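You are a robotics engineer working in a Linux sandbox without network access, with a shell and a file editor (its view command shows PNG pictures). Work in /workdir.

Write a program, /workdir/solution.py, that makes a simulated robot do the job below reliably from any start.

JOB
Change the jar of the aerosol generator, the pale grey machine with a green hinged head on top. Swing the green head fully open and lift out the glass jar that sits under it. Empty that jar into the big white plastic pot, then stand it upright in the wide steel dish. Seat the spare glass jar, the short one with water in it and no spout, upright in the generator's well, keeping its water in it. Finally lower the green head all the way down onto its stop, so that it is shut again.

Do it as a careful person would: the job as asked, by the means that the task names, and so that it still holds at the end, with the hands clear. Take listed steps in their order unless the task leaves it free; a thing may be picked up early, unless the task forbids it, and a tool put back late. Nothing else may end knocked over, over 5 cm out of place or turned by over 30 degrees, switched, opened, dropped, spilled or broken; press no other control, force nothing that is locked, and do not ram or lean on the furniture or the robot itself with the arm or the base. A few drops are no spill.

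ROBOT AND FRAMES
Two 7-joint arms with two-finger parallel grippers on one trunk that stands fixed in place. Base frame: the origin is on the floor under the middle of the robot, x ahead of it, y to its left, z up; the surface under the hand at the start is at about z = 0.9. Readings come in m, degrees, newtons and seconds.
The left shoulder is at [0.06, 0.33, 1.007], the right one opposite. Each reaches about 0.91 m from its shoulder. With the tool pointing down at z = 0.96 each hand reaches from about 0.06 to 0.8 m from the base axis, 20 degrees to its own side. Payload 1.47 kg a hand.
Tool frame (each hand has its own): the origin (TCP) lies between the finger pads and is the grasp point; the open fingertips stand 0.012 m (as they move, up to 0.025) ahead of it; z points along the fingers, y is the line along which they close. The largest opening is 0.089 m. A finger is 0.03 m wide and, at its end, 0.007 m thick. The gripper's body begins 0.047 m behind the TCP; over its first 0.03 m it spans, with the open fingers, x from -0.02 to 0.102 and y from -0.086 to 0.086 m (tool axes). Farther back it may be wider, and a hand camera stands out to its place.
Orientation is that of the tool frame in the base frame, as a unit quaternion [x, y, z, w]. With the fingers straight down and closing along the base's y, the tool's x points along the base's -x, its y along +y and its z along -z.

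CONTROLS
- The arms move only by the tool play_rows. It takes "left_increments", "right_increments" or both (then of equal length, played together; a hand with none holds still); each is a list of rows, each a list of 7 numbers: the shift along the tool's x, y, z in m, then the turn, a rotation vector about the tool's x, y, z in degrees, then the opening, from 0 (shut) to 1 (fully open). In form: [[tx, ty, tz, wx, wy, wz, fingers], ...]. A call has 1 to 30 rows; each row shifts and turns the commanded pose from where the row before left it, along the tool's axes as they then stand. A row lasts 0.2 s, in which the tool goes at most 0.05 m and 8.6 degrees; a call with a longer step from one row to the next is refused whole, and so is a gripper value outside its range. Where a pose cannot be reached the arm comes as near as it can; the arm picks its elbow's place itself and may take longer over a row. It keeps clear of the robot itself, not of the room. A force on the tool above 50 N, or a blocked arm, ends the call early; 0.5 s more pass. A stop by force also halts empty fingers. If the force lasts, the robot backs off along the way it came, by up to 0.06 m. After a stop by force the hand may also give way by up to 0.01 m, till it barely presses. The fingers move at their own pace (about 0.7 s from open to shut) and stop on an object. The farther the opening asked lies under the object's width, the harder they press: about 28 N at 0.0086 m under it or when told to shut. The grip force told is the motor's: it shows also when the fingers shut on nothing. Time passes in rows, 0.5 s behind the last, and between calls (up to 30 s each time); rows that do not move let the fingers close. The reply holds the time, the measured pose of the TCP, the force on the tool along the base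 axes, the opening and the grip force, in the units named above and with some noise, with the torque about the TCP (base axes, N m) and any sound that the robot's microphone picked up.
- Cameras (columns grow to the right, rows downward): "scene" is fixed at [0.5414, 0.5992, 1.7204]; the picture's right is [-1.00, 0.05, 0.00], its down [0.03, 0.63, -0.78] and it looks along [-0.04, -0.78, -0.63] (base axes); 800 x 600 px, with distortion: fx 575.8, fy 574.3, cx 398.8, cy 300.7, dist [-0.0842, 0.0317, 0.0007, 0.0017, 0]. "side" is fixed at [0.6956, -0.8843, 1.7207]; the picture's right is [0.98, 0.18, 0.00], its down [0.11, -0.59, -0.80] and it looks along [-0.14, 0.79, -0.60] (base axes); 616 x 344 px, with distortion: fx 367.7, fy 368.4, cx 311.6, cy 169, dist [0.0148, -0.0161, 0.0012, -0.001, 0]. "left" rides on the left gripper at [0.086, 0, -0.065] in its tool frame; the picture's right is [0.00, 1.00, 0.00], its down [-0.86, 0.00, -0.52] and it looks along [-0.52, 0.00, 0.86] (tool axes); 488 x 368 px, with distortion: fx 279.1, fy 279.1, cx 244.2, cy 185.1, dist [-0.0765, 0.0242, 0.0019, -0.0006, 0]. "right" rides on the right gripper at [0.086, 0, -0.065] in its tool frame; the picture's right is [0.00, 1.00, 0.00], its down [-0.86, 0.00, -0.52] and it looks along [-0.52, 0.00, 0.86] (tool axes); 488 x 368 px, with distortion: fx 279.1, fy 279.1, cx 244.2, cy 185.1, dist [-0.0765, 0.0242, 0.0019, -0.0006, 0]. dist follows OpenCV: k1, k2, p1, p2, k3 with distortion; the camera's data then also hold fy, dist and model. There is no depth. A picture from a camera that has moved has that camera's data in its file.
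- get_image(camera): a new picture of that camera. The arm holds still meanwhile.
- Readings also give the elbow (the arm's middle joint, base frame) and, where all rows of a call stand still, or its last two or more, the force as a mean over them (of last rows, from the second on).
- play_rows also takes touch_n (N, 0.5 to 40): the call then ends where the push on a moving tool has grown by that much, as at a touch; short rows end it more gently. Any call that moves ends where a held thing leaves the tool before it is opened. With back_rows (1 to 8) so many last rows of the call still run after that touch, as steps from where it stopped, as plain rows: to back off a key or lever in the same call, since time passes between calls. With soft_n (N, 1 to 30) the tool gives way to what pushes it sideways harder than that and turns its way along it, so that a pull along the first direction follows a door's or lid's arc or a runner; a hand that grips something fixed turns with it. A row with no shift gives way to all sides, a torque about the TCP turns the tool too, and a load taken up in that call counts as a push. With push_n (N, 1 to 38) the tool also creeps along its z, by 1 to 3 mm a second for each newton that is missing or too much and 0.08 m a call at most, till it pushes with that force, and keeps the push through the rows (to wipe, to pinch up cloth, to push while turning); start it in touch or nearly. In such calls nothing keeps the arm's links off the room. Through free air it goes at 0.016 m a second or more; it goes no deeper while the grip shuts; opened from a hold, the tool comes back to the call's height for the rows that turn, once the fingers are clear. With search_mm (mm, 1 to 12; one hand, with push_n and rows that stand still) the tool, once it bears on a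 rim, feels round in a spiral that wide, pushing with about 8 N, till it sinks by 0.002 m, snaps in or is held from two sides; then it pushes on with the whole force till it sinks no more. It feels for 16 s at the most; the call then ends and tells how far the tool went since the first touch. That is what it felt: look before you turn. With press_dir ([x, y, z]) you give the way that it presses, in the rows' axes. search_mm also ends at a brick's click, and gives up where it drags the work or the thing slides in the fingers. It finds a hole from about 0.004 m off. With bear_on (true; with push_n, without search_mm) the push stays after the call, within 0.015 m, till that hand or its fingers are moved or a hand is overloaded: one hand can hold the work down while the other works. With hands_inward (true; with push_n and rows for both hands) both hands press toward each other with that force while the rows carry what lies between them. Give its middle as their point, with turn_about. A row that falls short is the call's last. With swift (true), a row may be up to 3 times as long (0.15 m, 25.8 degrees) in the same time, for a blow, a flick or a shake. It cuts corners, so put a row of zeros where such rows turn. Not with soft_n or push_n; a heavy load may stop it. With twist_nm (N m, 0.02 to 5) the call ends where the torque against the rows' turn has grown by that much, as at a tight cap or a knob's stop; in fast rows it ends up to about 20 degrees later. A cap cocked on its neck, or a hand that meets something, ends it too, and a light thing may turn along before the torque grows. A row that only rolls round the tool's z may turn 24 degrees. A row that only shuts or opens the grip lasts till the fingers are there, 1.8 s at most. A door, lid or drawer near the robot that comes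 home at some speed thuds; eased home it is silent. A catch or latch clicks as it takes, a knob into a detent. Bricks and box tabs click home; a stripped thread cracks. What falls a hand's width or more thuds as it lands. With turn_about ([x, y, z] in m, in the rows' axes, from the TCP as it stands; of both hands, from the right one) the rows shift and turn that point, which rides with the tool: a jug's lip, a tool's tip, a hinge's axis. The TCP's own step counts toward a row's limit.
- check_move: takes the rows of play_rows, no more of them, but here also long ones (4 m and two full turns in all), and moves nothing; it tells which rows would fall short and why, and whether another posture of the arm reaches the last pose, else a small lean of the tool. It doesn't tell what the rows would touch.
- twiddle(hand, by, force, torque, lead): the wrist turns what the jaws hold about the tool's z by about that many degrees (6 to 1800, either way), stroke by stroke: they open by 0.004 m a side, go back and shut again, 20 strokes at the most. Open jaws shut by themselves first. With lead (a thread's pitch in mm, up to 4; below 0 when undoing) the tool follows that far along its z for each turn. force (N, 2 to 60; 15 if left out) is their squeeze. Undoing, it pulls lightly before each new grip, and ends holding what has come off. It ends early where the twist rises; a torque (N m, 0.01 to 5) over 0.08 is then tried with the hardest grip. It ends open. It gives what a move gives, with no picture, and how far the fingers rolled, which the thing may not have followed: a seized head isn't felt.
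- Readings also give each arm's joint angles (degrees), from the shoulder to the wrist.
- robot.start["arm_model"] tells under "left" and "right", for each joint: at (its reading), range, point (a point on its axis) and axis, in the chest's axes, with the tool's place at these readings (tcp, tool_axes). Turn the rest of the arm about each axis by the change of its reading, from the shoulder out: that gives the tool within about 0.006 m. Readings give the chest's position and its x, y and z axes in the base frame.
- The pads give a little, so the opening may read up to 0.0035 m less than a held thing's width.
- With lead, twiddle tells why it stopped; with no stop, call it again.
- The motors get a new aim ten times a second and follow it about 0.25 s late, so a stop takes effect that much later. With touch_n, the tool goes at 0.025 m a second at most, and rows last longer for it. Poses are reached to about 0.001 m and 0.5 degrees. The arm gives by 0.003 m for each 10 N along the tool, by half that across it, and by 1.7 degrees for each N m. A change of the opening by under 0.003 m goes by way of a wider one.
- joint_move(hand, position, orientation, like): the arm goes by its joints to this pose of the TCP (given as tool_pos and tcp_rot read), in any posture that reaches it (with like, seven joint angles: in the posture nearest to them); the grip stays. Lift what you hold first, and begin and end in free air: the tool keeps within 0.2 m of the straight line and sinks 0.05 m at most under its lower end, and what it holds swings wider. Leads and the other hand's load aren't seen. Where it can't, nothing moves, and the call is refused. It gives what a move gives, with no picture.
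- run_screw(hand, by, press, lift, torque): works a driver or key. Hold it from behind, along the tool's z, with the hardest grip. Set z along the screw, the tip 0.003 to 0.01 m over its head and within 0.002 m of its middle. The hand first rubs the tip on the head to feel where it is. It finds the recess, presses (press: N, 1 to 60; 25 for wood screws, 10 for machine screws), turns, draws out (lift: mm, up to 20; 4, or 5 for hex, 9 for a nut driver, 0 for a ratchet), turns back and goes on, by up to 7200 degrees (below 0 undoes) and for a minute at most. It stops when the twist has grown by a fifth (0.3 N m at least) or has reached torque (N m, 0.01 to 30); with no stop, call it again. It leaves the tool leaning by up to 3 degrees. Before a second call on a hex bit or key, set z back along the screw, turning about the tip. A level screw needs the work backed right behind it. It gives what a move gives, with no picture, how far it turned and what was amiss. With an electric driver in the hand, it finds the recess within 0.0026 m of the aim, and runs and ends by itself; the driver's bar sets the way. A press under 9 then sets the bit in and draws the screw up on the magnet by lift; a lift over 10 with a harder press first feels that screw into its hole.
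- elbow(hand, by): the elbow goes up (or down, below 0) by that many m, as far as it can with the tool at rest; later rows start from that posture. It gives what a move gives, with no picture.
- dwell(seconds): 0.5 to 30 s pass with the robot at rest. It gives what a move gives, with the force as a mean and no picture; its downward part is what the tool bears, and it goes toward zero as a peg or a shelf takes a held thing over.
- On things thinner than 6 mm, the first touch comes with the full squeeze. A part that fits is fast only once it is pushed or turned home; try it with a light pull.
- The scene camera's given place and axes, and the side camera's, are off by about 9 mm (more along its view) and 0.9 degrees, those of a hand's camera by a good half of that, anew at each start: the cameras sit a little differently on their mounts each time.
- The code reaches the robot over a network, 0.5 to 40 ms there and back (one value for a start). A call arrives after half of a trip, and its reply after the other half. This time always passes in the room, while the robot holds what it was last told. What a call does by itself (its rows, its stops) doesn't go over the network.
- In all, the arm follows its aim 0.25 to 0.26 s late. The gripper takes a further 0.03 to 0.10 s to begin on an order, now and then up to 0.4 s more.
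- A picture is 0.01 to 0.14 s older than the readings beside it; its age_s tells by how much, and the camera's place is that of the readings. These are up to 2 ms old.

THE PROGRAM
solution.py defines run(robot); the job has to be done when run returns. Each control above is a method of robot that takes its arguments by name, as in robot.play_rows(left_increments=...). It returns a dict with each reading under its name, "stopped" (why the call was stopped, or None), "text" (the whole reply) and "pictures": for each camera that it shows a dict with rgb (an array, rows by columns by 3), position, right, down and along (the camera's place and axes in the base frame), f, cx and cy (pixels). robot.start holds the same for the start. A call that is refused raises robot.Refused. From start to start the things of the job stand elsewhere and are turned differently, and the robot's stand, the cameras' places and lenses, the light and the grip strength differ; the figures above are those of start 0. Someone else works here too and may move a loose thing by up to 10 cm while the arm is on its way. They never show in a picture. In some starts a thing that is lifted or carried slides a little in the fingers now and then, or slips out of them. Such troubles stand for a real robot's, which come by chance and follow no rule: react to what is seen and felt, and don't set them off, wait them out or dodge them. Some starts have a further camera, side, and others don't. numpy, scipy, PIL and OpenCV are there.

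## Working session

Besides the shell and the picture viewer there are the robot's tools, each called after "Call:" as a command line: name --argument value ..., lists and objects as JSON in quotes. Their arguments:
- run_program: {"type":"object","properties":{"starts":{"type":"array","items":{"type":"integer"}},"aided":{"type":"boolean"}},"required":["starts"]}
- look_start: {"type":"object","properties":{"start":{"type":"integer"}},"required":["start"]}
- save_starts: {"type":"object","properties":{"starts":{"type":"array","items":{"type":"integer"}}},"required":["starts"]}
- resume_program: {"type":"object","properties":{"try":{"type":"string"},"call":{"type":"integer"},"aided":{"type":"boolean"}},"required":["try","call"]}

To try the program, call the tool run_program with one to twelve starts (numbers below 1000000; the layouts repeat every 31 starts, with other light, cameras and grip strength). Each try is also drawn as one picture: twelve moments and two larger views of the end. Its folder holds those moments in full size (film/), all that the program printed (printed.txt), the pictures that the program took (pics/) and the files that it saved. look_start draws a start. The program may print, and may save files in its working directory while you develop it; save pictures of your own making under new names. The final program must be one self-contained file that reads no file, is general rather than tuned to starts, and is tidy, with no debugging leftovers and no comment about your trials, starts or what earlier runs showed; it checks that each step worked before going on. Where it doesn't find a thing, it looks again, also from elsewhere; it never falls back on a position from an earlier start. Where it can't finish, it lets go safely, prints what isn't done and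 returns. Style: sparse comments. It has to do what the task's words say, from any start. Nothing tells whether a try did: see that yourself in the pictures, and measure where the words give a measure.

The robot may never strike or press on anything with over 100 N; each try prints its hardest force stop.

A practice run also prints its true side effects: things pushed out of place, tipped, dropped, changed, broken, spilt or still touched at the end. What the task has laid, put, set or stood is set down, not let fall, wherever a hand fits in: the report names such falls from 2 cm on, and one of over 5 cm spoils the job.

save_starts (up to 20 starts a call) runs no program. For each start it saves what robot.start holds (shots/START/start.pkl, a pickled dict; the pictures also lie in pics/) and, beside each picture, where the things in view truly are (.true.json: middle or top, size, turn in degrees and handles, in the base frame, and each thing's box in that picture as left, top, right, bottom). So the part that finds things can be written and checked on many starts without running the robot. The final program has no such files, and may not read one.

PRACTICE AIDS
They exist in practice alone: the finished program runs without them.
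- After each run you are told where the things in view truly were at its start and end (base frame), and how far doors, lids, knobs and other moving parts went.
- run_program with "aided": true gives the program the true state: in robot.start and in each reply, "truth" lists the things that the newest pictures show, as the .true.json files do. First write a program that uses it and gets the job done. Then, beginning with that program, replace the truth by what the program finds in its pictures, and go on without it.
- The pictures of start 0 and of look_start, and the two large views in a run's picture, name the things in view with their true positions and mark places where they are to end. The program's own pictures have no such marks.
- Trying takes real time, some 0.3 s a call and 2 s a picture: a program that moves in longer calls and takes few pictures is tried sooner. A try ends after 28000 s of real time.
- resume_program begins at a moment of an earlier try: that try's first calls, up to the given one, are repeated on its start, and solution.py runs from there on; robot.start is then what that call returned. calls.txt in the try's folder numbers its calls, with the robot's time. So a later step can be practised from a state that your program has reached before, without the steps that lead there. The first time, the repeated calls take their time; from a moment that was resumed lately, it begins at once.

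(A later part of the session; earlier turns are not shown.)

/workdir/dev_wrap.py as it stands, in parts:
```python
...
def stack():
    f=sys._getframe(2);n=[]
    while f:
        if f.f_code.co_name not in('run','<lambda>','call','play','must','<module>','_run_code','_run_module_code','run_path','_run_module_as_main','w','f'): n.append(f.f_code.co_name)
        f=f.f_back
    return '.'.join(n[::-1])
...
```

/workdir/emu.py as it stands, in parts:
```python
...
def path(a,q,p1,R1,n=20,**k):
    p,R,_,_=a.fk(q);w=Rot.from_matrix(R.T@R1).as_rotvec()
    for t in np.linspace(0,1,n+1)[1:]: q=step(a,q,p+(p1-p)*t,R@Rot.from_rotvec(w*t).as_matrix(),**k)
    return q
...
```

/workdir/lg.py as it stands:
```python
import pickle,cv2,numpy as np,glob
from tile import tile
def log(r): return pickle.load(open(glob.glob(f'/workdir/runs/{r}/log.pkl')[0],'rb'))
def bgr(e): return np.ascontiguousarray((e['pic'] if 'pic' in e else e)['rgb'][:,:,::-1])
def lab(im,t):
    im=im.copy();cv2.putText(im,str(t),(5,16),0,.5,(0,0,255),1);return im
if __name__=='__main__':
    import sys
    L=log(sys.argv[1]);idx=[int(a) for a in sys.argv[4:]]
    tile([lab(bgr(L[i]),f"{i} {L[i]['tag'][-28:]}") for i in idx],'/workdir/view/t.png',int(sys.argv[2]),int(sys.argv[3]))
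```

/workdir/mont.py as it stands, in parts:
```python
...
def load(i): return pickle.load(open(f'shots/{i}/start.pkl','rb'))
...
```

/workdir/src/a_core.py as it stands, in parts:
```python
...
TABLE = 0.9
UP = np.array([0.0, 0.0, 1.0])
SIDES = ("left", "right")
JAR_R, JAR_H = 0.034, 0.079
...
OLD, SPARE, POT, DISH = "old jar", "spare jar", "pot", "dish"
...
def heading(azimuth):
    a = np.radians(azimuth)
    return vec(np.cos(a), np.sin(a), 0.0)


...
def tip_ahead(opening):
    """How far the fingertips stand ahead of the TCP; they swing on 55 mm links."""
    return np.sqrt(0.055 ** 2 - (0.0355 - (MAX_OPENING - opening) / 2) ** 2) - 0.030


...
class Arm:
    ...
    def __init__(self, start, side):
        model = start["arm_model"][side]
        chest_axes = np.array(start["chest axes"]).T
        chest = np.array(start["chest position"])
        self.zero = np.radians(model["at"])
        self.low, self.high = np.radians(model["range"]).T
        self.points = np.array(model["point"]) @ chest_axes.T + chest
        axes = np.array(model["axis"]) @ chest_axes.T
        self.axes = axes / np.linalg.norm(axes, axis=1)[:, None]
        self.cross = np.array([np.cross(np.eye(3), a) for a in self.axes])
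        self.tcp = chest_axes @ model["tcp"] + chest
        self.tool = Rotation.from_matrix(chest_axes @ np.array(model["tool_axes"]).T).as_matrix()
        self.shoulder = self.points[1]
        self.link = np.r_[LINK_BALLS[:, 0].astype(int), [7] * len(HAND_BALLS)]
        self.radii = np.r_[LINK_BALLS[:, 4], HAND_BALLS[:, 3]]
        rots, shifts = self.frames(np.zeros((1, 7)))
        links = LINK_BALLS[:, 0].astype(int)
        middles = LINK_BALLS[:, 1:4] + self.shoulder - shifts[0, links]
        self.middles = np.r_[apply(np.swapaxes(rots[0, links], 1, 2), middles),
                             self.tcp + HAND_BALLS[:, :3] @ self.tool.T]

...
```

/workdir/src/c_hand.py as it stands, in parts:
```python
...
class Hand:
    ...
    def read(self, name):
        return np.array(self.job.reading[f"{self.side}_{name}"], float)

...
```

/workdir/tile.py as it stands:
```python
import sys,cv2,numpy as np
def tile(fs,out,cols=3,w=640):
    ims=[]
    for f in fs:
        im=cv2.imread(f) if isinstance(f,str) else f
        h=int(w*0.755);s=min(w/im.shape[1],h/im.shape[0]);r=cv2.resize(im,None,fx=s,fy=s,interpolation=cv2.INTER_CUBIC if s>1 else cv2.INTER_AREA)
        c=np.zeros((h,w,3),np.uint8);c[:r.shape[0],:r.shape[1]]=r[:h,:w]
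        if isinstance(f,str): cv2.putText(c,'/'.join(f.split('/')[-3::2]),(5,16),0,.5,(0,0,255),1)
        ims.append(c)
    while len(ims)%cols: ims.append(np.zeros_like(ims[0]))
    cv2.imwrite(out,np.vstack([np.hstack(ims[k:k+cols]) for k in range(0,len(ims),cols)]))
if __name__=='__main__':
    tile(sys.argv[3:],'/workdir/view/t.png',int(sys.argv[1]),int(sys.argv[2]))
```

Call:
run_program --starts '[13,27,32,33,36,38,39,41]' --aided true

```text
start 13: the program ran to its end; ended at 375 s after 196 calls; force stops 0; side effects: none; picture: runs/016_start13/film.png
truly, at the start (base frame, m): generator head middle [0.724, 0.11, 1.091], turned to -0.0 degrees (shut 0.0, open 100.0); generator jar middle [0.705, 0.11, 1.039], turned -90.0 degrees; waste water pot middle [0.23, -0.03, 0.965], turned 102.0 degrees; steel parts dish middle [0.225, 0.299, 0.921], turned -90.0 degrees; spare jar middle [0.318, 0.125, 0.939], turned -122.0 degrees; well of the generator top [0.705, 0.11, 1.0], turned -90.0 degrees; absolute filter middle [0.495, -0.36, 0.95], turned -86.0 degrees; clogged filter middle [0.52, -0.27, 0.95], turned -77.0 degrees; coarse filter middle [0.515, -0.455, 0.95], turned -99.0 degrees; memory card middle [0.48, -0.18, 0.902], turned -78.0 degrees; fan speed dial middle [0.648, -0.262, 0.962], turned to -120.0 degrees (shut -120.0, open 120.0); memory card middle [0.57, -0.165, 0.902], turned -107.0 degrees
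truly, at the end (base frame, m): generator head middle [0.724, 0.11, 1.091], turned to -0.0 degrees (shut 0.0, open 100.0); generator jar middle [0.222, 0.297, 0.953], turned 145.0 degrees; waste water pot middle [0.23, -0.03, 0.965], turned 102.0 degrees; steel parts dish middle [0.225, 0.299, 0.921], turned -90.0 degrees; spare jar middle [0.706, 0.111, 1.039], turned -26.0 degrees; well of the generator top [0.705, 0.11, 1.0], turned -90.0 degrees
truly, parts that move: generator head turns from 0 (shut) to 100 (open) degrees: -0 at the start, -0 to 100 on the way, -0 at the end; fan speed dial turns from -120 (shut) to 120 (open) degrees: -120 at the start, -120 to -120 on the way, -120 at the end; cleaner spray trigger turns from 0 (shut) to 20 (open) degrees: -0 at the start, -0 to -0 on the way, -0 at the end; lab balance tare button slides from 0 (shut) to 2 (open) mm: -0 at the start, -0 to -0 on the way, -0 at the end; generator switch turns from -12 (shut) to 12 (open) degrees: -12 at the start, -12 to -12 on the way, -12 at the end; fan switch turns from -12 (shut) to 12 (open) degrees: -12 at the start, -12 to -12 on the way, -12 at the end; lab balance side door slides from 0 (shut) to 108 (open) mm: 0 at the start, 0 to 0 on the way, 0 at the end
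  UNWIND 0.4 [0.0, 0.0, 0.0, 0.0] 
  UNWIND 0.4 [0.0, 0.0, 0.0, 0.0] 
  UNWIND 0.3 [0.0, 0.0, 0.0, 0.0] 
  UNWIND 0.3 [0.0, 0.0, 0.0, 0.0] 
  UNWIND 0.2 [0.0, 0.0, 0.0, 0.0] 
  UNWIND 0.3 [0.0, 0.0, 0.0, 0.0] 
  UNWIND 0.3 [0.0, 0.0, 0.0, 0.0] 
  UNWIND 0.3 [0.0, 0.0, 0.0, 0.0] 
  held old jar ahead -9.7 height 46.4 tilt 4 op 0.0662 call 129
  lower 7.6 mm
cpu 57 pics 31

start 27: the program ran to its end; ended at 324 s after 190 calls; force stops 0; side effects: none; picture: runs/016_start27/film.png
truly, at the start (base frame, m): generator head middle [0.824, 0.11, 1.091], turned to -0.0 degrees (shut 0.0, open 100.0); generator jar middle [0.805, 0.11, 1.039], turned -90.0 degrees; waste water pot middle [0.454, -0.123, 0.965], turned 97.0 degrees; steel parts dish middle [0.359, 0.063, 0.921], turned 164.0 degrees; spare jar middle [0.465, 0.301, 0.939], turned -19.0 degrees; well of the generator top [0.805, 0.11, 1.0], turned -90.0 degrees; absolute filter middle [0.595, -0.36, 0.95], turned -86.0 degrees; clogged filter middle [0.62, -0.27, 0.95], turned -77.0 degrees; coarse filter middle [0.615, -0.455, 0.95], turned -99.0 degrees; memory card middle [0.58, -0.18, 0.902], turned -78.0 degrees
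truly, at the end (base frame, m): generator head middle [0.824, 0.11, 1.091], turned to -0.0 degrees (shut 0.0, open 100.0); generator jar middle [0.359, 0.064, 0.953], turned 148.0 degrees; waste water pot middle [0.454, -0.123, 0.965], turned 97.0 degrees; steel parts dish middle [0.359, 0.063, 0.921], turned 164.0 degrees; spare jar middle [0.806, 0.108, 1.039], turned 20.0 degrees; well of the generator top [0.805, 0.11, 1.0], turned -90.0 degrees
truly, parts that move: generator head turns from 0 (shut) to 100 (open) degrees: -0 at the start, -0 to 100 on the way, -0 at the end; cleaner spray trigger turns from 0 (shut) to 20 (open) degrees: -0 at the start, -0 to -0 on the way, -0 at the end; generator switch turns from -12 (shut) to 12 (open) degrees: -12 at the start, -12 to -12 on the way, -12 at the end; fan speed dial turns from -120 (shut) to 120 (open) degrees: -120 at the start, -120 to -120 on the way, -120 at the end; fan switch turns from -12 (shut) to 12 (open) degrees: -12 at the start, -12 to -12 on the way, -12 at the end; lab balance tare button slides from 0 (shut) to 2 (open) mm: -0 at the start, -0 to -0 on the way, -0 at the end
  held spare jar ahead 0.4 height 45.6 tilt 0 op 0.0667 call 134
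  pinch True 0.0361 [-9.8  2.6  0.9]
  UNWIND 0.9 [0.0, 0.0, 0.0, 0.1] 
cpu 37 pics 33

start 32: the program ran to its end; ended at 336 s after 178 calls; force stops 0; side effects: none; picture: runs/016_start32/film.png
truly, at the start (base frame, m): generator head middle [0.774, 0.01, 1.091], turned to -0.0 degrees (shut 0.0, open 100.0); generator jar middle [0.755, 0.01, 1.039], turned -90.0 degrees; waste water pot middle [0.365, -0.466, 0.965], turned -14.0 degrees; steel parts dish middle [0.29, 0.034, 0.921], turned 156.0 degrees; spare jar middle [0.446, 0.395, 0.939], turned 51.0 degrees; well of the generator top [0.755, 0.01, 1.0], turned -90.0 degrees; clogged filter middle [0.57, -0.37, 0.95], turned -77.0 degrees; absolute filter middle [0.545, -0.46, 0.95], turned -86.0 degrees; memory card middle [0.53, -0.28, 0.902], turned -78.0 degrees; coarse filter middle [0.565, -0.555, 0.95], turned -99.0 degrees; test record card middle [0.53, -0.13, 0.901], turned -90.0 degrees; memory card middle [0.62, -0.265, 0.902], turned -107.0 degrees
truly, at the end (base frame, m): generator head middle [0.774, 0.01, 1.091], turned to -0.0 degrees (shut 0.0, open 100.0); generator jar middle [0.291, 0.034, 0.953], turned -77.0 degrees; waste water pot middle [0.365, -0.466, 0.965], turned -14.0 degrees; steel parts dish middle [0.29, 0.034, 0.921], turned 156.0 degrees; spare jar middle [0.755, 0.011, 1.039], turned -14.0 degrees; well of the generator top [0.755, 0.01, 1.0], turned -90.0 degrees
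truly, parts that move: generator head turns from 0 (shut) to 100 (open) degrees: -0 at the start, -0 to 100 on the way, -0 at the end; cleaner spray trigger turns from 0 (shut) to 20 (open) degrees: -0 at the start, -0 to -0 on the way, -0 at the end; generator switch turns from -12 (shut) to 12 (open) degrees: -12 at the start, -12 to -12 on the way, -12 at the end; fan speed dial turns from -120 (shut) to 120 (open) degrees: -120 at the start, -120 to -120 on the way, -120 at the end; fan switch turns from -12 (shut) to 12 (open) degrees: -12 at the start, -12 to -12 on the way, -12 at the end; lab balance tare button slides from 0 (shut) to 2 (open) mm: -0 at the start, -0 to -0 on the way, -0 at the end; lab balance side door slides from 0 (shut) to 108 (open) mm: 0 at the start, 0 to 0 on the way, 0 at the end
  held old jar ahead -0.3 height 46.3 tilt 0 op 0.0674 call 96
  held spare jar ahead -6.3 height 44.4 tilt 0 op 0.0666 call 135
cpu 48 pics 33

start 33: the program ran to its end; ended at 296 s after 174 calls; force stops 0; side effects: none; picture: runs/016_start33/film.png
truly, at the start (base frame, m): generator head middle [0.824, 0.16, 1.091], turned to -0.0 degrees (shut 0.0, open 100.0); generator jar middle [0.805, 0.16, 1.039], turned -90.0 degrees; waste water pot middle [0.361, -0.141, 0.965], turned -137.0 degrees; steel parts dish middle [0.411, 0.093, 0.921], turned -99.0 degrees; spare jar middle [0.536, 0.336, 0.939], turned -131.0 degrees; well of the generator top [0.805, 0.16, 1.0], turned -90.0 degrees; absolute filter middle [0.595, -0.31, 0.95], turned -86.0 degrees; coarse filter middle [0.615, -0.405, 0.95], turned -99.0 degrees; clogged filter middle [0.62, -0.22, 0.95], turned -77.0 degrees
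truly, at the end (base frame, m): generator head middle [0.824, 0.16, 1.091], turned to -0.0 degrees (shut 0.0, open 100.0); generator jar middle [0.413, 0.093, 0.953], turned -89.0 degrees; waste water pot middle [0.361, -0.141, 0.965], turned -137.0 degrees; steel parts dish middle [0.411, 0.093, 0.921], turned -99.0 degrees; spare jar middle [0.804, 0.161, 1.039], turned -175.0 degrees; well of the generator top [0.805, 0.16, 1.0], turned -90.0 degrees
truly, parts that move: generator head turns from 0 (shut) to 100 (open) degrees: -0 at the start, -0 to 100 on the way, -0 at the end; cleaner spray trigger turns from 0 (shut) to 20 (open) degrees: -0 at the start, -0 to -0 on the way, -0 at the end; generator switch turns from -12 (shut) to 12 (open) degrees: -12 at the start, -12 to -12 on the way, -12 at the end; fan speed dial turns from -120 (shut) to 120 (open) degrees: -120 at the start, -120 to -120 on the way, -120 at the end; fan switch turns from -12 (shut) to 12 (open) degrees: -12 at the start, -12 to -12 on the way, -12 at the end
cpu 33 pics 33

start 36: the program ran to its end; ended at 287 s after 174 calls; force stops 0; side effects: none; picture: runs/016_start36/film.png
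truly, at the start (base frame, m): generator head middle [0.824, 0.16, 1.091], turned to -0.0 degrees (shut 0.0, open 100.0); generator jar middle [0.805, 0.16, 1.039], turned -90.0 degrees; waste water pot middle [0.419, -0.165, 0.965], turned -91.0 degrees; steel parts dish middle [0.384, 0.103, 0.921], turned -25.0 degrees; spare jar middle [0.558, 0.319, 0.939], turned 95.0 degrees; well of the generator top [0.805, 0.16, 1.0], turned -90.0 degrees; absolute filter middle [0.595, -0.31, 0.95], turned -86.0 degrees; coarse filter middle [0.615, -0.405, 0.95], turned -99.0 degrees; clogged filter middle [0.62, -0.22, 0.95], turned -77.0 degrees
truly, at the end (base frame, m): generator head middle [0.824, 0.16, 1.091], turned to -0.0 degrees (shut 0.0, open 100.0); generator jar middle [0.385, 0.103, 0.953], turned -85.0 degrees; waste water pot middle [0.419, -0.165, 0.965], turned -91.0 degrees; steel parts dish middle [0.384, 0.103, 0.921], turned -25.0 degrees; spare jar middle [0.805, 0.16, 1.039], turned 60.0 degrees; well of the generator top [0.805, 0.16, 1.0], turned -90.0 degrees
truly, parts that move: generator head turns from 0 (shut) to 100 (open) degrees: -0 at the start, -0 to 100 on the way, -0 at the end; cleaner spray trigger turns from 0 (shut) to 20 (open) degrees: -0 at the start, -0 to -0 on the way, -0 at the end; generator switch turns from -12 (shut) to 12 (open) degrees: -12 at the start, -12 to -12 on the way, -12 at the end; fan speed dial turns from -120 (shut) to 120 (open) degrees: -120 at the start, -120 to -120 on the way, -120 at the end; fan switch turns from -12 (shut) to 12 (open) degrees: -12 at the start, -12 to -12 on the way, -12 at the end
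cpu 33 pics 33

start 38: the program ran to its end; ended at 363 s after 207 calls; force stops 0; side effects: none; picture: runs/016_start38/film.png
truly, at the start (base frame, m): generator head middle [0.724, 0.26, 1.091], turned to -0.0 degrees (shut 0.0, open 100.0); generator jar middle [0.705, 0.26, 1.039], turned -90.0 degrees; waste water pot middle [0.327, -0.134, 0.965], turned -167.0 degrees; steel parts dish middle [0.286, 0.111, 0.921], turned -134.0 degrees; spare jar middle [0.292, 0.392, 0.939], turned 150.0 degrees; well of the generator top [0.705, 0.26, 1.0], turned -90.0 degrees; coarse filter middle [0.515, -0.305, 0.95], turned -99.0 degrees; absolute filter middle [0.495, -0.21, 0.95], turned -86.0 degrees; clogged filter middle [0.52, -0.12, 0.95], turned -77.0 degrees
truly, at the end (base frame, m): generator head middle [0.724, 0.26, 1.091], turned to -0.0 degrees (shut 0.0, open 100.0); generator jar middle [0.289, 0.112, 0.953], turned 173.0 degrees; waste water pot middle [0.327, -0.134, 0.965], turned -166.0 degrees; steel parts dish middle [0.286, 0.111, 0.921], turned -134.0 degrees; spare jar middle [0.704, 0.261, 1.039], turned -161.0 degrees; well of the generator top [0.705, 0.26, 1.0], turned -90.0 degrees
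truly, parts that move: generator head turns from 0 (shut) to 100 (open) degrees: -0 at the start, -0 to 100 on the way, -0 at the end; cleaner spray trigger turns from 0 (shut) to 20 (open) degrees: -0 at the start, -0 to -0 on the way, -0 at the end; fan speed dial turns from -120 (shut) to 120 (open) degrees: -120 at the start, -120 to -120 on the way, -120 at the end; fan switch turns from -12 (shut) to 12 (open) degrees: -12 at the start, -12 to -12 on the way, -12 at the end; generator switch turns from -12 (shut) to 12 (open) degrees: -12 at the start, -12 to -12 on the way, -12 at the end; lab balance side door slides from 0 (shut) to 108 (open) mm: 0 at the start, 0 to 0 on the way, 0 at the end
  UNWIND 0.3 [0.0, 0.0, 0.0, 0.0] 
  UNWIND 0.3 [0.0, 0.0, 0.0, 0.0] 
  UNWIND 0.2 [0.0, 0.0, 0.0, 0.0] 
  UNWIND 0.3 [0.0, 0.0, 0.0, 0.0] 
  UNWIND 0.6 [0.0, 0.0, 0.0, 0.0] 
  UNWIND 0.5 [0.0, 0.0, 0.0, 0.0] 
  UNWIND 0.6 [0.0, 0.0, 0.0, 0.0] 
  UNWIND 0.5 [0.0, 0.0, 0.0, 0.0] 
  UNWIND 0.4 [0.0, 0.0, 0.0, 0.0] 
  UNWIND 0.4 [0.0, 0.0, 0.0, 0.0] 
  UNWIND 0.4 [0.0, 0.0, 0.0, 0.0] 
  UNWIND 0.4 [0.0, 0.0, 0.0, 0.0] 
cpu 46 pics 30

start 39: the program ran to its end; ended at 391 s after 211 calls; force stops 0; side effects: none; picture: runs/016_start39/film.png
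truly, at the start (base frame, m): generator head middle [0.724, -0.04, 1.091], turned to -0.0 degrees (shut 0.0, open 100.0); generator jar middle [0.705, -0.04, 1.039], turned -90.0 degrees; waste water pot middle [0.233, -0.448, 0.965], turned -3.0 degrees; steel parts dish middle [0.251, 0.062, 0.921], turned 95.0 degrees; spare jar middle [0.535, 0.117, 0.939], turned -167.0 degrees; well of the generator top [0.705, -0.04, 1.0], turned -90.0 degrees; beaker middle [0.5, 0.25, 0.947], turned -90.0 degrees; salt pot middle [0.52, 0.36, 0.93], turned -90.0 degrees; weighing dish middle [0.48, 0.465, 0.912], turned -90.0 degrees; cleaner spray trigger middle [0.713, 0.33, 1.125], turned to -0.0 degrees (shut 0.0, open 20.0); flask of salt water middle [0.64, 0.24, 0.972], turned -90.0 degrees
truly, at the end (base frame, m): generator head middle [0.724, -0.04, 1.091], turned to -0.0 degrees (shut 0.0, open 100.0); generator jar middle [0.248, 0.065, 0.953], turned 12.0 degrees; waste water pot middle [0.233, -0.448, 0.965], turned -3.0 degrees; steel parts dish middle [0.251, 0.062, 0.921], turned 95.0 degrees; spare jar middle [0.704, -0.041, 1.039], turned 162.0 degrees; well of the generator top [0.705, -0.04, 1.0], turned -90.0 degrees
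truly, parts that move: generator head turns from 0 (shut) to 100 (open) degrees: -0 at the start, -0 to 100 on the way, -0 at the end; cleaner spray trigger turns from 0 (shut) to 20 (open) degrees: -0 at the start, -0 to -0 on the way, -0 at the end; lab oven heat dial turns from 0 (shut) to 270 (open) degrees: 0 at the start, 0 to 0 on the way, 0 at the end; lab balance tare button slides from 0 (shut) to 2 (open) mm: -0 at the start, -0 to -0 on the way, -0 at the end; lab balance side door slides from 0 (shut) to 108 (open) mm: 0 at the start, 0 to 0 on the way, 0 at the end; lab oven door turns from 0 (shut) to 110 (open) degrees: 0 at the start, 0 to 0 on the way, 0 at the end; fan speed dial turns from -120 (shut) to 120 (open) degrees: -120 at the start, -120 to -120 on the way, -120 at the end; fan switch turns from -12 (shut) to 12 (open) degrees: -12 at the start, -12 to -12 on the way, -12 at the end
  UNWIND 0.4 [0.0, 0.0, 0.0, 0.0] 
  UNWIND 0.4 [0.0, 0.0, 0.0, 0.0] 
  UNWIND 0.4 [0.0, 0.0, 0.0, 0.0] 
  UNWIND 0.3 [0.0, 0.0, 0.0, 0.0] 
  UNWIND 0.3 [0.0, 0.0, 0.0, 0.0] 
  UNWIND 0.3 [0.0, 0.0, 0.0, 0.0] 
  UNWIND 0.3 [0.0, 0.0, 0.0, 0.0] 
  UNWIND 0.3 [0.0, 0.0, 0.0, 0.0] 
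  UNWIND 0.3 [0.0, 0.0, 0.0, 0.0] 
  UNWIND 0.3 [0.0, 0.0, 0.0, 0.0] 
  UNWIND 0.3 [0.0, 0.0, 0.0, 0.0] 
  UNWIND 0.3 [0.0, 0.0, 0.0, 0.0] 
cpu 63 pics 30

start 41: the program ran to its end; ended at 294 s after 174 calls; force stops 0; side effects: none; picture: runs/016_start41/film.png
truly, at the start (base frame, m): generator head middle [0.824, -0.14, 1.091], turned to -0.0 degrees (shut 0.0, open 100.0); generator jar middle [0.805, -0.14, 1.039], turned -90.0 degrees; waste water pot middle [0.421, -0.45, 0.965], turned -166.0 degrees; steel parts dish middle [0.364, -0.153, 0.921], turned 38.0 degrees; spare jar middle [0.508, 0.241, 0.939], turned -170.0 degrees; well of the generator top [0.805, -0.14, 1.0], turned -90.0 degrees; weighing dish middle [0.58, 0.365, 0.912], turned -90.0 degrees; salt pot middle [0.62, 0.26, 0.93], turned -90.0 degrees; beaker middle [0.6, 0.15, 0.947], turned -90.0 degrees
truly, at the end (base frame, m): generator head middle [0.824, -0.14, 1.091], turned to -0.0 degrees (shut 0.0, open 100.0); generator jar middle [0.366, -0.152, 0.953], turned -112.0 degrees; waste water pot middle [0.421, -0.45, 0.965], turned -166.0 degrees; steel parts dish middle [0.364, -0.153, 0.921], turned 38.0 degrees; spare jar middle [0.804, -0.139, 1.039], turned 142.0 degrees; well of the generator top [0.805, -0.14, 1.0], turned -90.0 degrees
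truly, parts that move: generator head turns from 0 (shut) to 100 (open) degrees: -0 at the start, -0 to 100 on the way, -0 at the end; cleaner spray trigger turns from 0 (shut) to 20 (open) degrees: -0 at the start, -0 to -0 on the way, -0 at the end; generator switch turns from -12 (shut) to 12 (open) degrees: -12 at the start, -12 to -12 on the way, -12 at the end; fan speed dial turns from -120 (shut) to 120 (open) degrees: -120 at the start, -120 to -120 on the way, -120 at the end; fan switch turns from -12 (shut) to 12 (open) degrees: -12 at the start, -12 to -12 on the way, -12 at the end; lab balance tare button slides from 0 (shut) to 2 (open) mm: -0 at the start, -0 to -0 on the way, -0 at the end; lab balance side door slides from 0 (shut) to 108 (open) mm: 0 at the start, 0 to 0 on the way, 0 at the end
cpu 32 pics 33
```

```bash
cd /workdir
cat > src/b1_view.py <<'E'


# ---------------------------------------------------------------- pictures

class View:
    """A picture with the lens distortion taken out. `mount` corrects the camera's place and is shared."""
    BORDER = 24

    def __init__(self, camera, picture, mount, hand=None):
        self.camera, self.mount = camera, mount
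        self.given = (np.array(picture["position"], float), Rotation.from_matrix(
            np.c_[picture["right"], picture["down"], picture["along"]]).as_matrix())
        lens = np.array([[picture["f"], 0, picture["cx"]], [0, picture.get("fy", picture["f"]), picture["cy"]], [0, 0, 1]])
        self.lens = lens + [[0, 0, self.BORDER], [0, 0, self.BORDER], [0, 0, 0]]
        height, width = picture["rgb"].shape[:2]
        u, v = cv2.initUndistortRectifyMap(lens, np.array(picture.get("dist", [0.0] * 5), float), None, self.lens,
                                           (width + 2 * self.BORDER, height + 2 * self.BORDER), cv2.CV_32FC1)
        self.rgb = cv2.remap(picture["rgb"].astype(np.float32), u, v, cv2.INTER_CUBIC, borderMode=cv2.BORDER_REPLICATE)
        self.rgb = self.rgb.clip(0, 255)
        self.valid = ((u > 2) & (u < width - 3) & (v > 2) & (v < height - 3)).astype(np.uint8)
        if hand:
            self.mask_fingers(*hand)
        self.fields = {}

    def pose(self, mount=None):
        mount = self.mount if mount is None else mount
        p, rot = self.given
        return p + rot @ mount[:3], rot @ Rotation.from_rotvec(mount[3:]).as_matrix()

    def project(self, points):
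        p, rot = self.pose()
        image = (points - p) @ (self.lens @ rot.T).T
        return image[..., :2] / np.maximum(image[..., 2:], 1e-3)

    def rays(self, pixels, mount=None):
        p, rot = self.pose(mount)
        ways = np.c_[pixels, np.ones(len(pixels))] @ (rot @ np.linalg.inv(self.lens)).T
        return p, ways / np.linalg.norm(ways, axis=1, keepdims=True)

    def at_height(self, pixels, z):
        p, ways = self.rays(pixels)
        return p + ways * (z - p[2]) / np.minimum(ways[:, 2:], -1e-3)

    def mask_fingers(self, pose, opening):
        inner, tip = opening / 2 - 0.004, tip_ahead(opening) + 0.006
        for sign in (1, -1):
            corners = [[x, sign * y, z] for x in (-0.02, 0.02) for y, z in (
                (inner, tip), (inner + 0.016, tip), (inner + 0.036, -0.045), (inner - 0.004, -0.045))]
            outline = cv2.convexHull(self.project(pose[0] + corners @ pose[1].T).astype(np.int32))
            cv2.fillConvexPoly(self.valid, outline, 0)

    def features(self):
        if "features" not in self.fields:
            grey = cv2.resize(self.rgb.mean(2), None, fx=2, fy=2, interpolation=cv2.INTER_CUBIC)
            grey = (255 * np.sqrt(grey.clip(0) / np.percentile(grey, 98))).clip(0, 255).astype(np.uint8)
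            mask = cv2.resize(cv2.erode(self.valid, np.ones((9, 9))), grey.shape[::-1])
            sift = cv2.SIFT_create(1200, 3, 0.015, 10, 1.6, enable_precise_upscale=True)
            points, looks = sift.detectAndCompute(grey, mask)
            self.fields["features"] = np.array([p.pt for p in points]).reshape(-1, 2) / 2 - 0.25, looks
        return self.fields["features"]


def matches(a, b):
    (pa, la), (pb, lb) = a.features(), b.features()
    if min(len(pa), len(pb)) < 2:
        return np.zeros((0, 2)), np.zeros((0, 2))
    pairs = [m for m, n in cv2.BFMatcher().knnMatch(la, lb, k=2) if m.distance < 0.78 * n.distance]
    return pa[[m.queryIdx for m in pairs]], pb[[m.trainIdx for m in pairs]]


def calibrate(views, mounts):
    """Finds how the cameras sit on their mounts: rays to the same detail in two pictures have to meet."""
    cameras = list(mounts)
    spread = np.ravel([[0.004] * 3 + [0.006] * 3 if c in SIDES else [0.008] * 3 + [0.012] * 3 for c in cameras])

    def misses(x, a, b, pa, pb):
        (oa, ra), (ob, rb) = (v.rays(p, x.reshape(-1, 6)[cameras.index(v.camera)]) for v, p in ((a, pa), (b, pb)))
        na, nb = np.cross(oa - ob, rb), np.cross(oa - ob, ra)
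        return (na * ra).sum(1) / np.sqrt((na ** 2).sum(1) / a.lens[0, 0] ** 2 + (nb ** 2).sum(1) / b.lens[0, 0] ** 2)

    pairs = [(a, b, *matches(a, b)) for k, a in enumerate(views) for b in views[:k]
             if np.linalg.norm(a.given[0] - b.given[0]) > 0.04]
    x = np.ravel([mounts[c] for c in cameras])
    for gate, scale in ((25.0, 4.0), (6.0, 1.2), (2.0, 0.4)):
        near = [(a, b, pa[k], pb[k]) for a, b, pa, pb in pairs for k in [np.abs(misses(x, a, b, pa, pb)) < gate]
                if k.sum() > 3]

        def errors(x):
            off = np.concatenate([misses(x, *pair) for pair in near] + [[]]) / scale
            return np.r_[np.sign(off) * np.sqrt(np.log1p(off ** 2)), x / spread]

        x = least_squares(errors, x, x_scale=spread, max_nfev=12).x
    for camera, mount in zip(cameras, x.reshape(-1, 6)):
        mounts[camera][:] = mount
    return np.concatenate([misses(x, *pair) for pair in near])
E
cat > hz.py <<'E'
"""offline harness"""
import pickle,glob,os,sys,time,numpy as np,cv2
from lg import log,lab
from tile import tile
np.set_printoptions(precision=4,suppress=True,linewidth=200)
exec(''.join(open(f).read() for f in ['/workdir/src/a_core.py']+sorted(glob.glob('/workdir/src/b*.py'))))
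RUNS=sorted(r.split('/')[-2] for r in glob.glob('/workdir/runs/*/log.pkl') if int(r.split('/')[-2][:3])>=14)
NAMES={POT:'waste water pot',DISH:'steel parts dish',SPARE:'spare jar',OLD:'generator jar'}
def hand_of(rd,c): return ((np.array(rd[c+'_tool_pos']),Rotation.from_quat(rd[c+'_tcp_rot']).as_matrix()),rd[c+'_opening']) if c in SIDES else None
class Run:
    def __init__(s,name,cal=True):
        s.name=name;s.L=L=log(name);st=L[0]['start'];s.mounts={c:np.zeros(6) for c in st['pictures']}
        f=f'/workdir/runs/{name}/mounts.pkl'
        if cal and os.path.exists(f):
            for c,m in pickle.load(open(f,'rb')).items(): s.mounts[c][:]=m
        s.T=L[-1]['truth'];s.W=np.array(s.T['well of the generator']['top'],float)
        s.ns=next((i for i,e in enumerate(L) if i and not e['tag'].startswith('survey')),len(L))
    def start(s):
        st=s.L[0]['start'];return [View(c,p,s.mounts[c],hand_of(st,c)) for c,p in st['pictures'].items()]
    def view(s,i):
        e=s.L[i];return View(e['cam'],e['pic'],s.mounts[e['cam']],hand_of(e['reading'],e['cam']))
    def survey(s): return [s.view(i) for i in range(1,s.ns)]
    def idx(s,*tags): return [i for i,e in enumerate(s.L) if i and any(t in e['tag'] for t in tags)]
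    def foot(s,i,n):
        t=s.L[i]['truth'].get(NAMES[n]) or s.T[NAMES[n]];return np.array(t['centre'][:2]+[t['centre'][2]-JAR_H/2+.0005 if 'jar' in n else TABLE])
def img(v,gain=True):
    r=v.rgb*(220/np.percentile(v.rgb,98) if gain else 1);return np.ascontiguousarray(r.clip(0,255).astype(np.uint8)[:,:,::-1])
def draw(im,v,pts,col=(0,0,255),k=1):
    for p in v.project(np.reshape(pts,(-1,3))):
        if abs(p).max()<5000: cv2.circle(im,tuple(int(x) for x in ((p+.5)*k-.5)*16),10,col,-1,cv2.LINE_AA,4)
    return im
E
cat > t_cal.py <<'E'
from hz import *
for r in sys.argv[1:] or RUNS:
    R=Run(r,False);t=time.time();V=R.start()+R.survey();m=calibrate(V,R.mounts)
    pickle.dump(R.mounts,open(f'runs/{r}/mounts.pkl','wb'))
    print(r,len(V),'n',len(m),'med %.2f'%np.median(abs(m)),'t %.0f'%(time.time()-t),*['%s %s %s'%(c[0],(R.mounts[c][:3]*1e3).round(1),np.degrees(R.mounts[c][3:]).round(2)) for c in SIDES])
E
python t_cal.py
```

```text
014_start12 11 n 1062 med 0.17 t 7 l [ 3.  -6.7  0.8] [-0.18  0.06  0.43] r [-5.8  0.2  2.6] [-0.2   0.56 -0.63]
014_start22 11 n 655 med 0.18 t 7 l [ 4.5 -1.8 11.2] [-0.04 -0.01  0.56] r [0.7 0.7 0.9] [0.15 0.1  0.17]
015_start13 11 n 1208 med 0.21 t 7 l [-0.8 -1.5 -7.8] [ 0.25 -0.05  0.27] r [-2.1  1.3 -3.9] [ 0.3  -0.33  0.12]
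015_start27 11 n 1094 med 0.20 t 7 l [ 0.3 -2.7 -2.9] [-0.15 -0.31 -0.72] r [ 7.9  0.3 -5.1] [-0.56 -0.09  0.05]
015_start29 11 n 1038 med 0.16 t 7 l [4.6 3.2 0.3] [-0.4   0.37  0.32] r [-1.   1.7 13.9] [-0.08 -0.26 -0.29]
015_start4 11 n 1085 med 0.18 t 7 l [ 0.6 -1.4  1.8] [-0.34  0.44  0.24] r [ 1.7  6.4 -8.7] [ 0.27 -0.39 -0.47]
015_start6 11 n 1033 med 0.17 t 7 l [4.8 4.8 4.2] [-0.1   0.4  -0.38] r [-5.8 -1.3  3.4] [ 0.1  -0.1   0.06]
015_start9 11 n 1131 med 0.15 t 7 l [-1.1 -5.9 -4.8] [-0.37  0.05 -0.13] r [-0.8 -2.7 10. ] [-0.04  0.5   0.62]
016_start13 11 n 1121 med 0.24 t 7 l [-2.5 -0.9 -6.7] [0.3  0.08 0.22] r [-4.2 -1.2 -1.3] [ 0.05 -0.04  0.38]
016_start27 13 n 1799 med 0.18 t 10 l [-0.8 -2.  -2.8] [-0.07 -0.24 -0.67] r [ 8.3  1.9 -5.6] [-0.43 -0.11  0.1 ]
016_start32 13 n 1998 med 0.19 t 9 l [ 1.4 -0.1 -8.1] [ 0.06 -0.02  0.46] r [-0.  -1.9  3.5] [ 0.24 -0.2  -0.08]
016_start33 13 n 1695 med 0.18 t 9 l [1.4 2.1 7.2] [ 0.11  0.52 -0.22] r [ 1.4 -0.9 -4.5] [-0.06  0.29  0.22]
016_start36 13 n 1652 med 0.18 t 10 l [-3.1  4.9 -5.4] [-0.1   0.58  0.12] r [6.3 1.1 2.7] [-0.11 -0.47 -0.24]
016_start38 10 n 675 med 0.15 t 6 l [2.5 4.3 1.7] [ 0.3  -0.    0.59] r [ 0.4 -0.6 -2.4] [ 0.17 -0.31 -0.3 ]
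016_start39 10 n 1102 med 0.20 t 6 l [-0.4  6.7 -0.3] [ 0.42 -0.02 -0.19] r [-0.3  3.2  0.1] [-0.04  0.15  0.12]
016_start41 13 n 1708 med 0.21 t 9 l [-0.3  0.1  1.6] [-0.16 -0.08 -0.39] r [-1.7  8.6 -0.4] [ 0.47 -0.07  0.34]
```

```bash
cd /workdir; cat > t_f.py <<'E'
from hz import *
ims=[]
for r,i in (('016_start27',4),('016_start32',8)):
    R=Run(r);v=R.view(i);(p,rot),op=hand_of(R.L[i]['reading'],v.camera);k=4
    im=(255*(v.rgb/v.rgb.max())**.5).astype(np.uint8)[:,:,::-1];im=cv2.resize(im,None,fx=k,fy=k,interpolation=cv2.INTER_CUBIC)
    t=np.linspace(0,1,12)[:,None];tip=tip_ahead(op)
    for s in(1,-1):
        y=s*op/2
        for a,b in(([-.015,y,tip],[.015,y,tip]),([.015,y,tip],[.015,y,-.025]),([-.015,y,tip],[-.015,y,-.025]),([.015,y,tip],[.015,y+s*.007,tip]),([.015,y+s*.007,tip],[.015,y+s*.007,-.025])):
            draw(im,v,p+(np.array(a)*(1-t)+np.array(b)*t)@rot.T,k=k)
    ims.append(np.hstack([im[230*k:400*k,10*k:190*k],im[230*k:400*k,350*k:530*k]]));print(op,tip)
cv2.imwrite('view/t.png',np.vstack(ims))
E
python t_f.py
```

```text
0.0888 0.011924217345109733
0.089 0.011839096548563285
```

View /workdir/view/t.png

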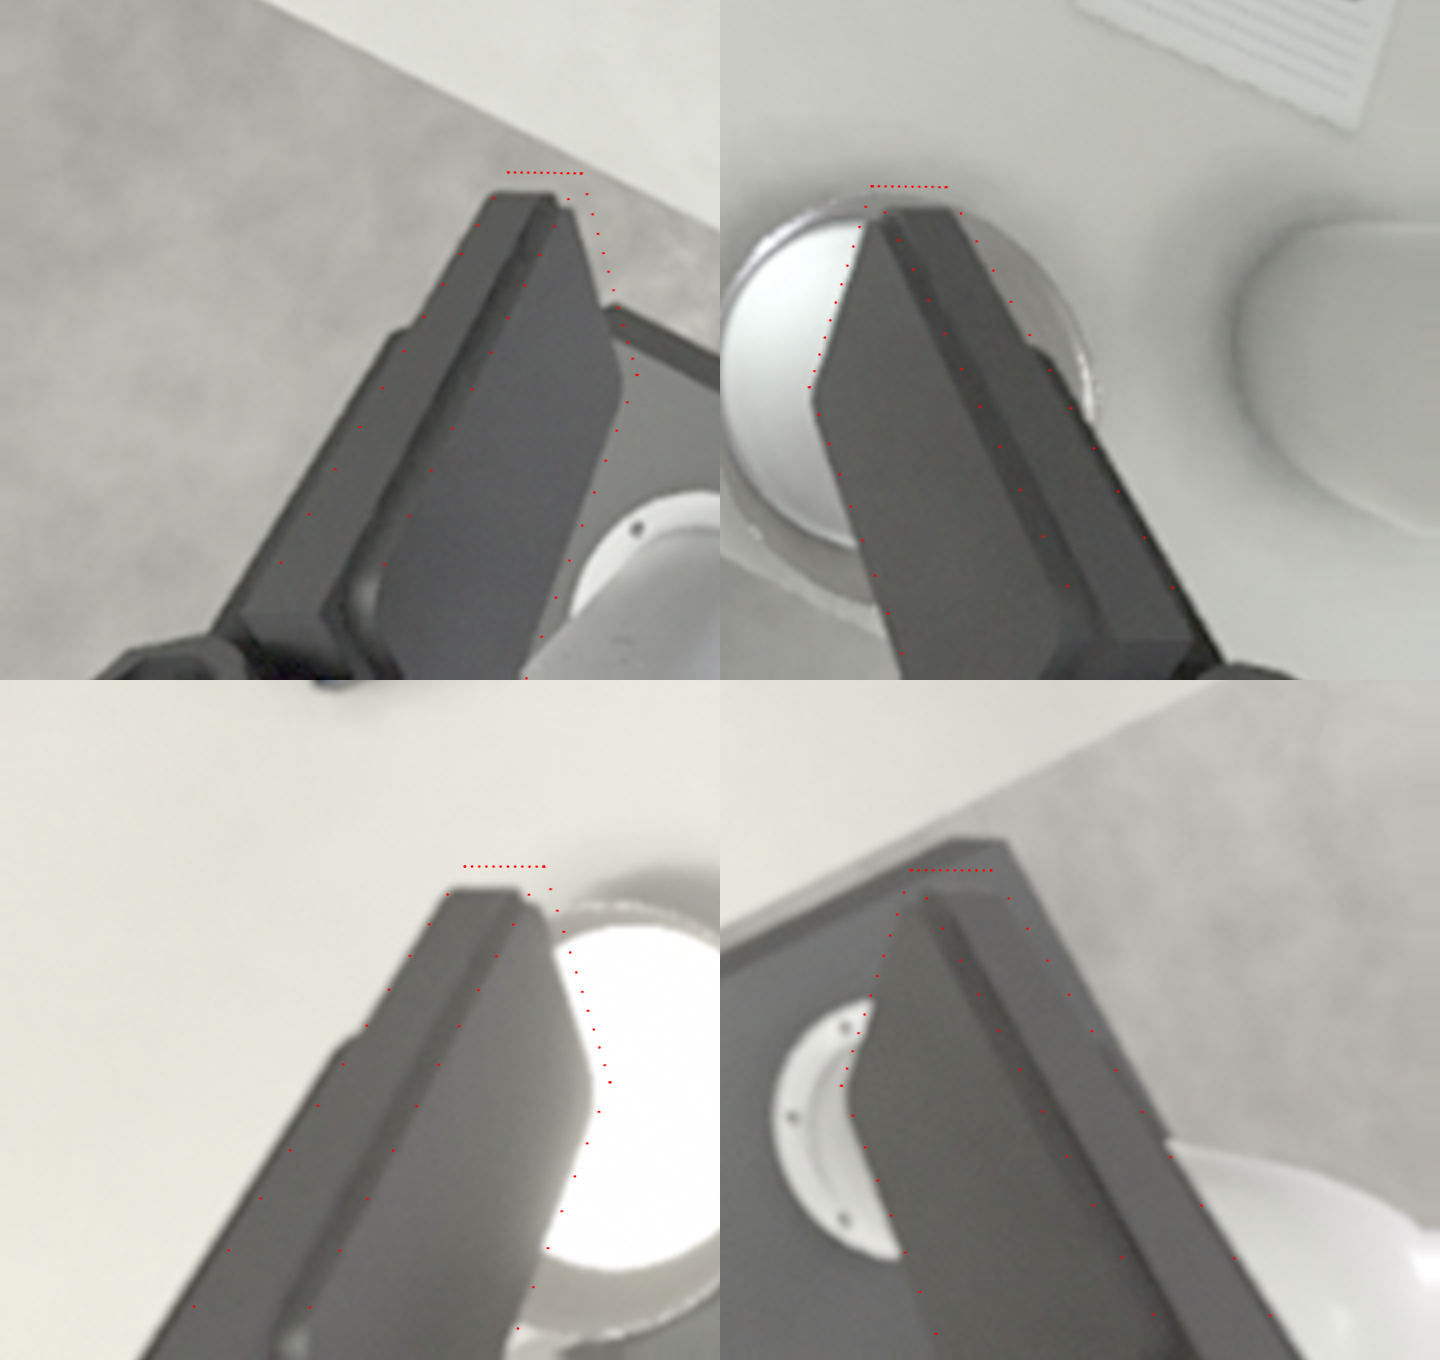

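```bash
cd /workdir; python - <<'E'
s=open('src/b1_view.py').read()
s=s.replace('''        self.fields = {}

''','''        self.hand, self.fields = hand, {}

''',1)
s=s.replace('''    def project(self, points):
        p, rot = self.pose()
''','''    def project(self, points, mount=None):
        p, rot = self.pose(mount)
''')
s=s.replace('''    def features(self):
''','''    def field(self, name):
        if name not in self.fields:
            self.fields[name] = getattr(self, "_" + name)()
        return self.fields[name]

    def _dark(self):
        return -np.sqrt(self.rgb.mean(2) / np.percentile(self.rgb.mean(2), 90))

    def sample(self, image, pixels):
        flat = np.ascontiguousarray(pixels, np.float32).reshape(-1, 2)
        rows = np.resize(flat, (len(flat) // 1024 + 1, 1024, 2))
        values = cv2.remap(image, rows, None, cv2.INTER_LINEAR).reshape(-1, *image.shape[2:])
        return values[:len(flat)].reshape(pixels.shape[:-1] + image.shape[2:])

    def across(self, curve):
        """A curve's pixels and its outward normals in the picture."""
        pixels = self.project(curve[..., 0, :])
        along, out = (self.project(curve[..., 0, :] + 0.001 * curve[..., k, :]) - pixels for k in (1, 2))
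        normals = along[..., ::-1] * [1, -1] / (np.linalg.norm(along, axis=-1, keepdims=True) + 1e-9)
        return pixels, normals * np.sign((normals * out).sum(-1, keepdims=True))

    def snap(self, name, curve, reach, least):
        """Where, across the curve, a field drops outward most steeply: pixels, normals and which were found."""
        pixels, normals = self.across(curve)
        offsets = np.arange(-reach - 1.5, reach + 1.6, 0.5)
        lines = pixels[:, None] + normals[:, None] * offsets[:, None]
        drop = -ndimage.gaussian_filter1d(self.sample(self.field(name), lines), 2.0, order=1, mode="nearest") * 2
        k = np.argmax((drop * np.exp(-0.5 * (offsets / (1.2 * reach)) ** 2))[:, 2:-2], 1) + 2
        a, b, c = (drop[np.arange(len(k)), k + i] for i in (-1, 0, 1))
        shift = offsets[k] + 0.25 * np.clip((c - a) / np.maximum(2 * b - a - c, 1e-9), -2, 2)
        return pixels + normals * shift[:, None], normals, (b > least) & (np.abs(shift) < reach)

    def _features(self):
''')
a=s.index("    def _features");b=s.index("def matches")
s=s[:a]+'''    def _features(self):
        grey = cv2.resize(-self.field("dark"), None, fx=2, fy=2, interpolation=cv2.INTER_CUBIC)
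        mask = cv2.resize(cv2.erode(self.valid, np.ones((9, 9))), grey.shape[::-1])
        sift = cv2.SIFT_create(1200, 3, 0.015, 10, 1.6, enable_precise_upscale=True)
        points, looks = sift.detectAndCompute((235 * grey).clip(0, 255).astype(np.uint8), mask)
        return np.array([p.pt for p in points]).reshape(-1, 2) / 2 - 0.25, looks


# A curve is an array of [point, tangent, outward direction] along it.
def segment(a, b, outward, count=8):
    a, b = np.asarray(a, float), np.asarray(b, float)
    points = a + (b - a) * (np.arange(count)[:, None] + 0.5) / count
    return np.stack(np.broadcast_arrays(points, (b - a) / np.linalg.norm(b - a), outward), 1)


def circle(radius, height, count=48):
    angles = np.arange(count) * 360.0 / count
    return np.stack([heading(angles) * radius + UP * height, heading(angles + 90), heading(angles)], 1)


def placed(curve, origin, axes=np.eye(3)):
    curve = curve @ np.swapaxes(axes, -1, -2)[..., None, :, :]
    return curve + np.asarray(origin)[..., None, None, :] * [[1], [0], [0]]


def softened(errors):
    """Residuals that give little weight to outliers."""
    return np.sign(errors) * np.sqrt(np.log1p(errors ** 2))


FINGER_EDGES = np.array([
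    [0.015, 0.003, -0.0018, 0.015, 0.0065, -0.0018, 0, 0, 1],
    [0.01, 0.0, -0.0015, -0.012, 0.0, -0.0015, 0, 0, 1],
    [-0.0145, 0.0, -0.004, -0.0145, 0.0, -0.028, -1, 0, 0],
    [0.015, 0.0075, -0.004, 0.015, 0.0075, -0.014, 0, 1, 0],
    [0.015, 0.009, -0.02, 0.015, 0.009, -0.036, 0, 1, 0]])


def finger_outline(pose, opening):
    edges = np.concatenate([segment(*edge.reshape(3, 3), 4) for edge in FINGER_EDGES])
    edges = placed(edges, [0, opening / 2, tip_ahead(opening)])
    return placed(np.r_[edges, edges * [1, -1, 1]], *pose)


'''+s[b:]
s=s.replace("a.features(), b.features()",'a.field("features"), b.field("features")')
a=s.index("def calibrate")
s=s[:a]+'''def calibrate(views, mounts):
    """Finds how the cameras sit: rays to the same detail have to meet, and the fingers have to show where they are."""
    cameras = list(mounts)
    spread = np.ravel([[0.005] * 3 + [0.006] * 3 if c in SIDES else [0.008] * 3 + [0.012] * 3 for c in cameras])

    def mount(x, view):
        return x.reshape(-1, 6)[cameras.index(view.camera)]

    def misses(x, a, b, pa, pb):
        (oa, ra), (ob, rb) = a.rays(pa, mount(x, a)), b.rays(pb, mount(x, b))
        na, nb = np.cross(oa - ob, rb), np.cross(oa - ob, ra)
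        return (na * ra).sum(1) / np.sqrt((na ** 2).sum(1) / a.lens[0, 0] ** 2 + (nb ** 2).sum(1) / b.lens[0, 0] ** 2)

    pairs = [(a, b, *matches(a, b)) for k, a in enumerate(views) for b in views[:k]
             if np.linalg.norm(a.given[0] - b.given[0]) > 0.04]
    x = np.ravel([mounts[c] for c in cameras])
    for gate, scale, reach in ((25.0, 4.0, 0), (6.0, 1.2, 14), (2.0, 0.5, 5), (2.0, 0.4, 2.5)):
        near = [(a, b, pa[k], pb[k]) for a, b, pa, pb in pairs for k in [np.abs(misses(x, a, b, pa, pb)) < gate]
                if k.sum() > 3]
        fingers = [(view, curve[:, 0], *view.snap("dark", curve, reach, 0.03)) for view in views
                   if view.hand and reach for curve in [finger_outline(*view.hand)]]

        def errors(x):
            off = [misses(x, *pair) / scale for pair in near]
            off += [((view.project(points, mount(x, view)) - pixels) * normals).sum(1)[found] / (2 * scale)
                    for view, points, pixels, normals, found in fingers]
            return np.r_[softened(np.concatenate(off + [[]])), x / spread]

        x = least_squares(errors, x, x_scale=spread, max_nfev=10).x
        for camera, values in zip(cameras, x.reshape(-1, 6)):
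            mounts[camera][:] = values
'''
open('src/b1_view.py','w').write(s)
E
cat > t_f2.py <<'E'
from hz import *
import hz
def measure():
  out=[]
  for r in RUNS:
    R=Run(r);V=R.start()+R.survey()
    for c in SIDES:
        D=[]
        for v in V:
            if v.camera!=c: continue
            cu=finger_outline(*v.hand);px,n,ok=v.snap('dark',cu,9,.03)
            p0=v.project(cu[:,0]);d=((px-p0)*n).sum(1);sc=((v.project(cu[:,0]+.001*cu[:,2])-p0)*n).sum(1)
            D.append(np.where(ok,d/sc,np.nan))
        out.append(np.nanmedian(np.array(D).reshape(len(D),2,5,4),(0,3)))
  return np.array(out)
o=measure();print('mean',np.nanmean(o,0).round(2),'sd',np.nanstd(o,0).round(2),sep='\n')
E
python t_f2.py 2>&1 | tail -6
```

```text
mean
[[-0.23 -0.36  0.05  0.01 -0.49]
 [-0.2  -0.34 -0.14 -0.03 -0.54]]
sd
[[1.06 2.49 2.84 1.12 1.2 ]
 [1.39 1.41 2.31 1.02 1.12]]
```

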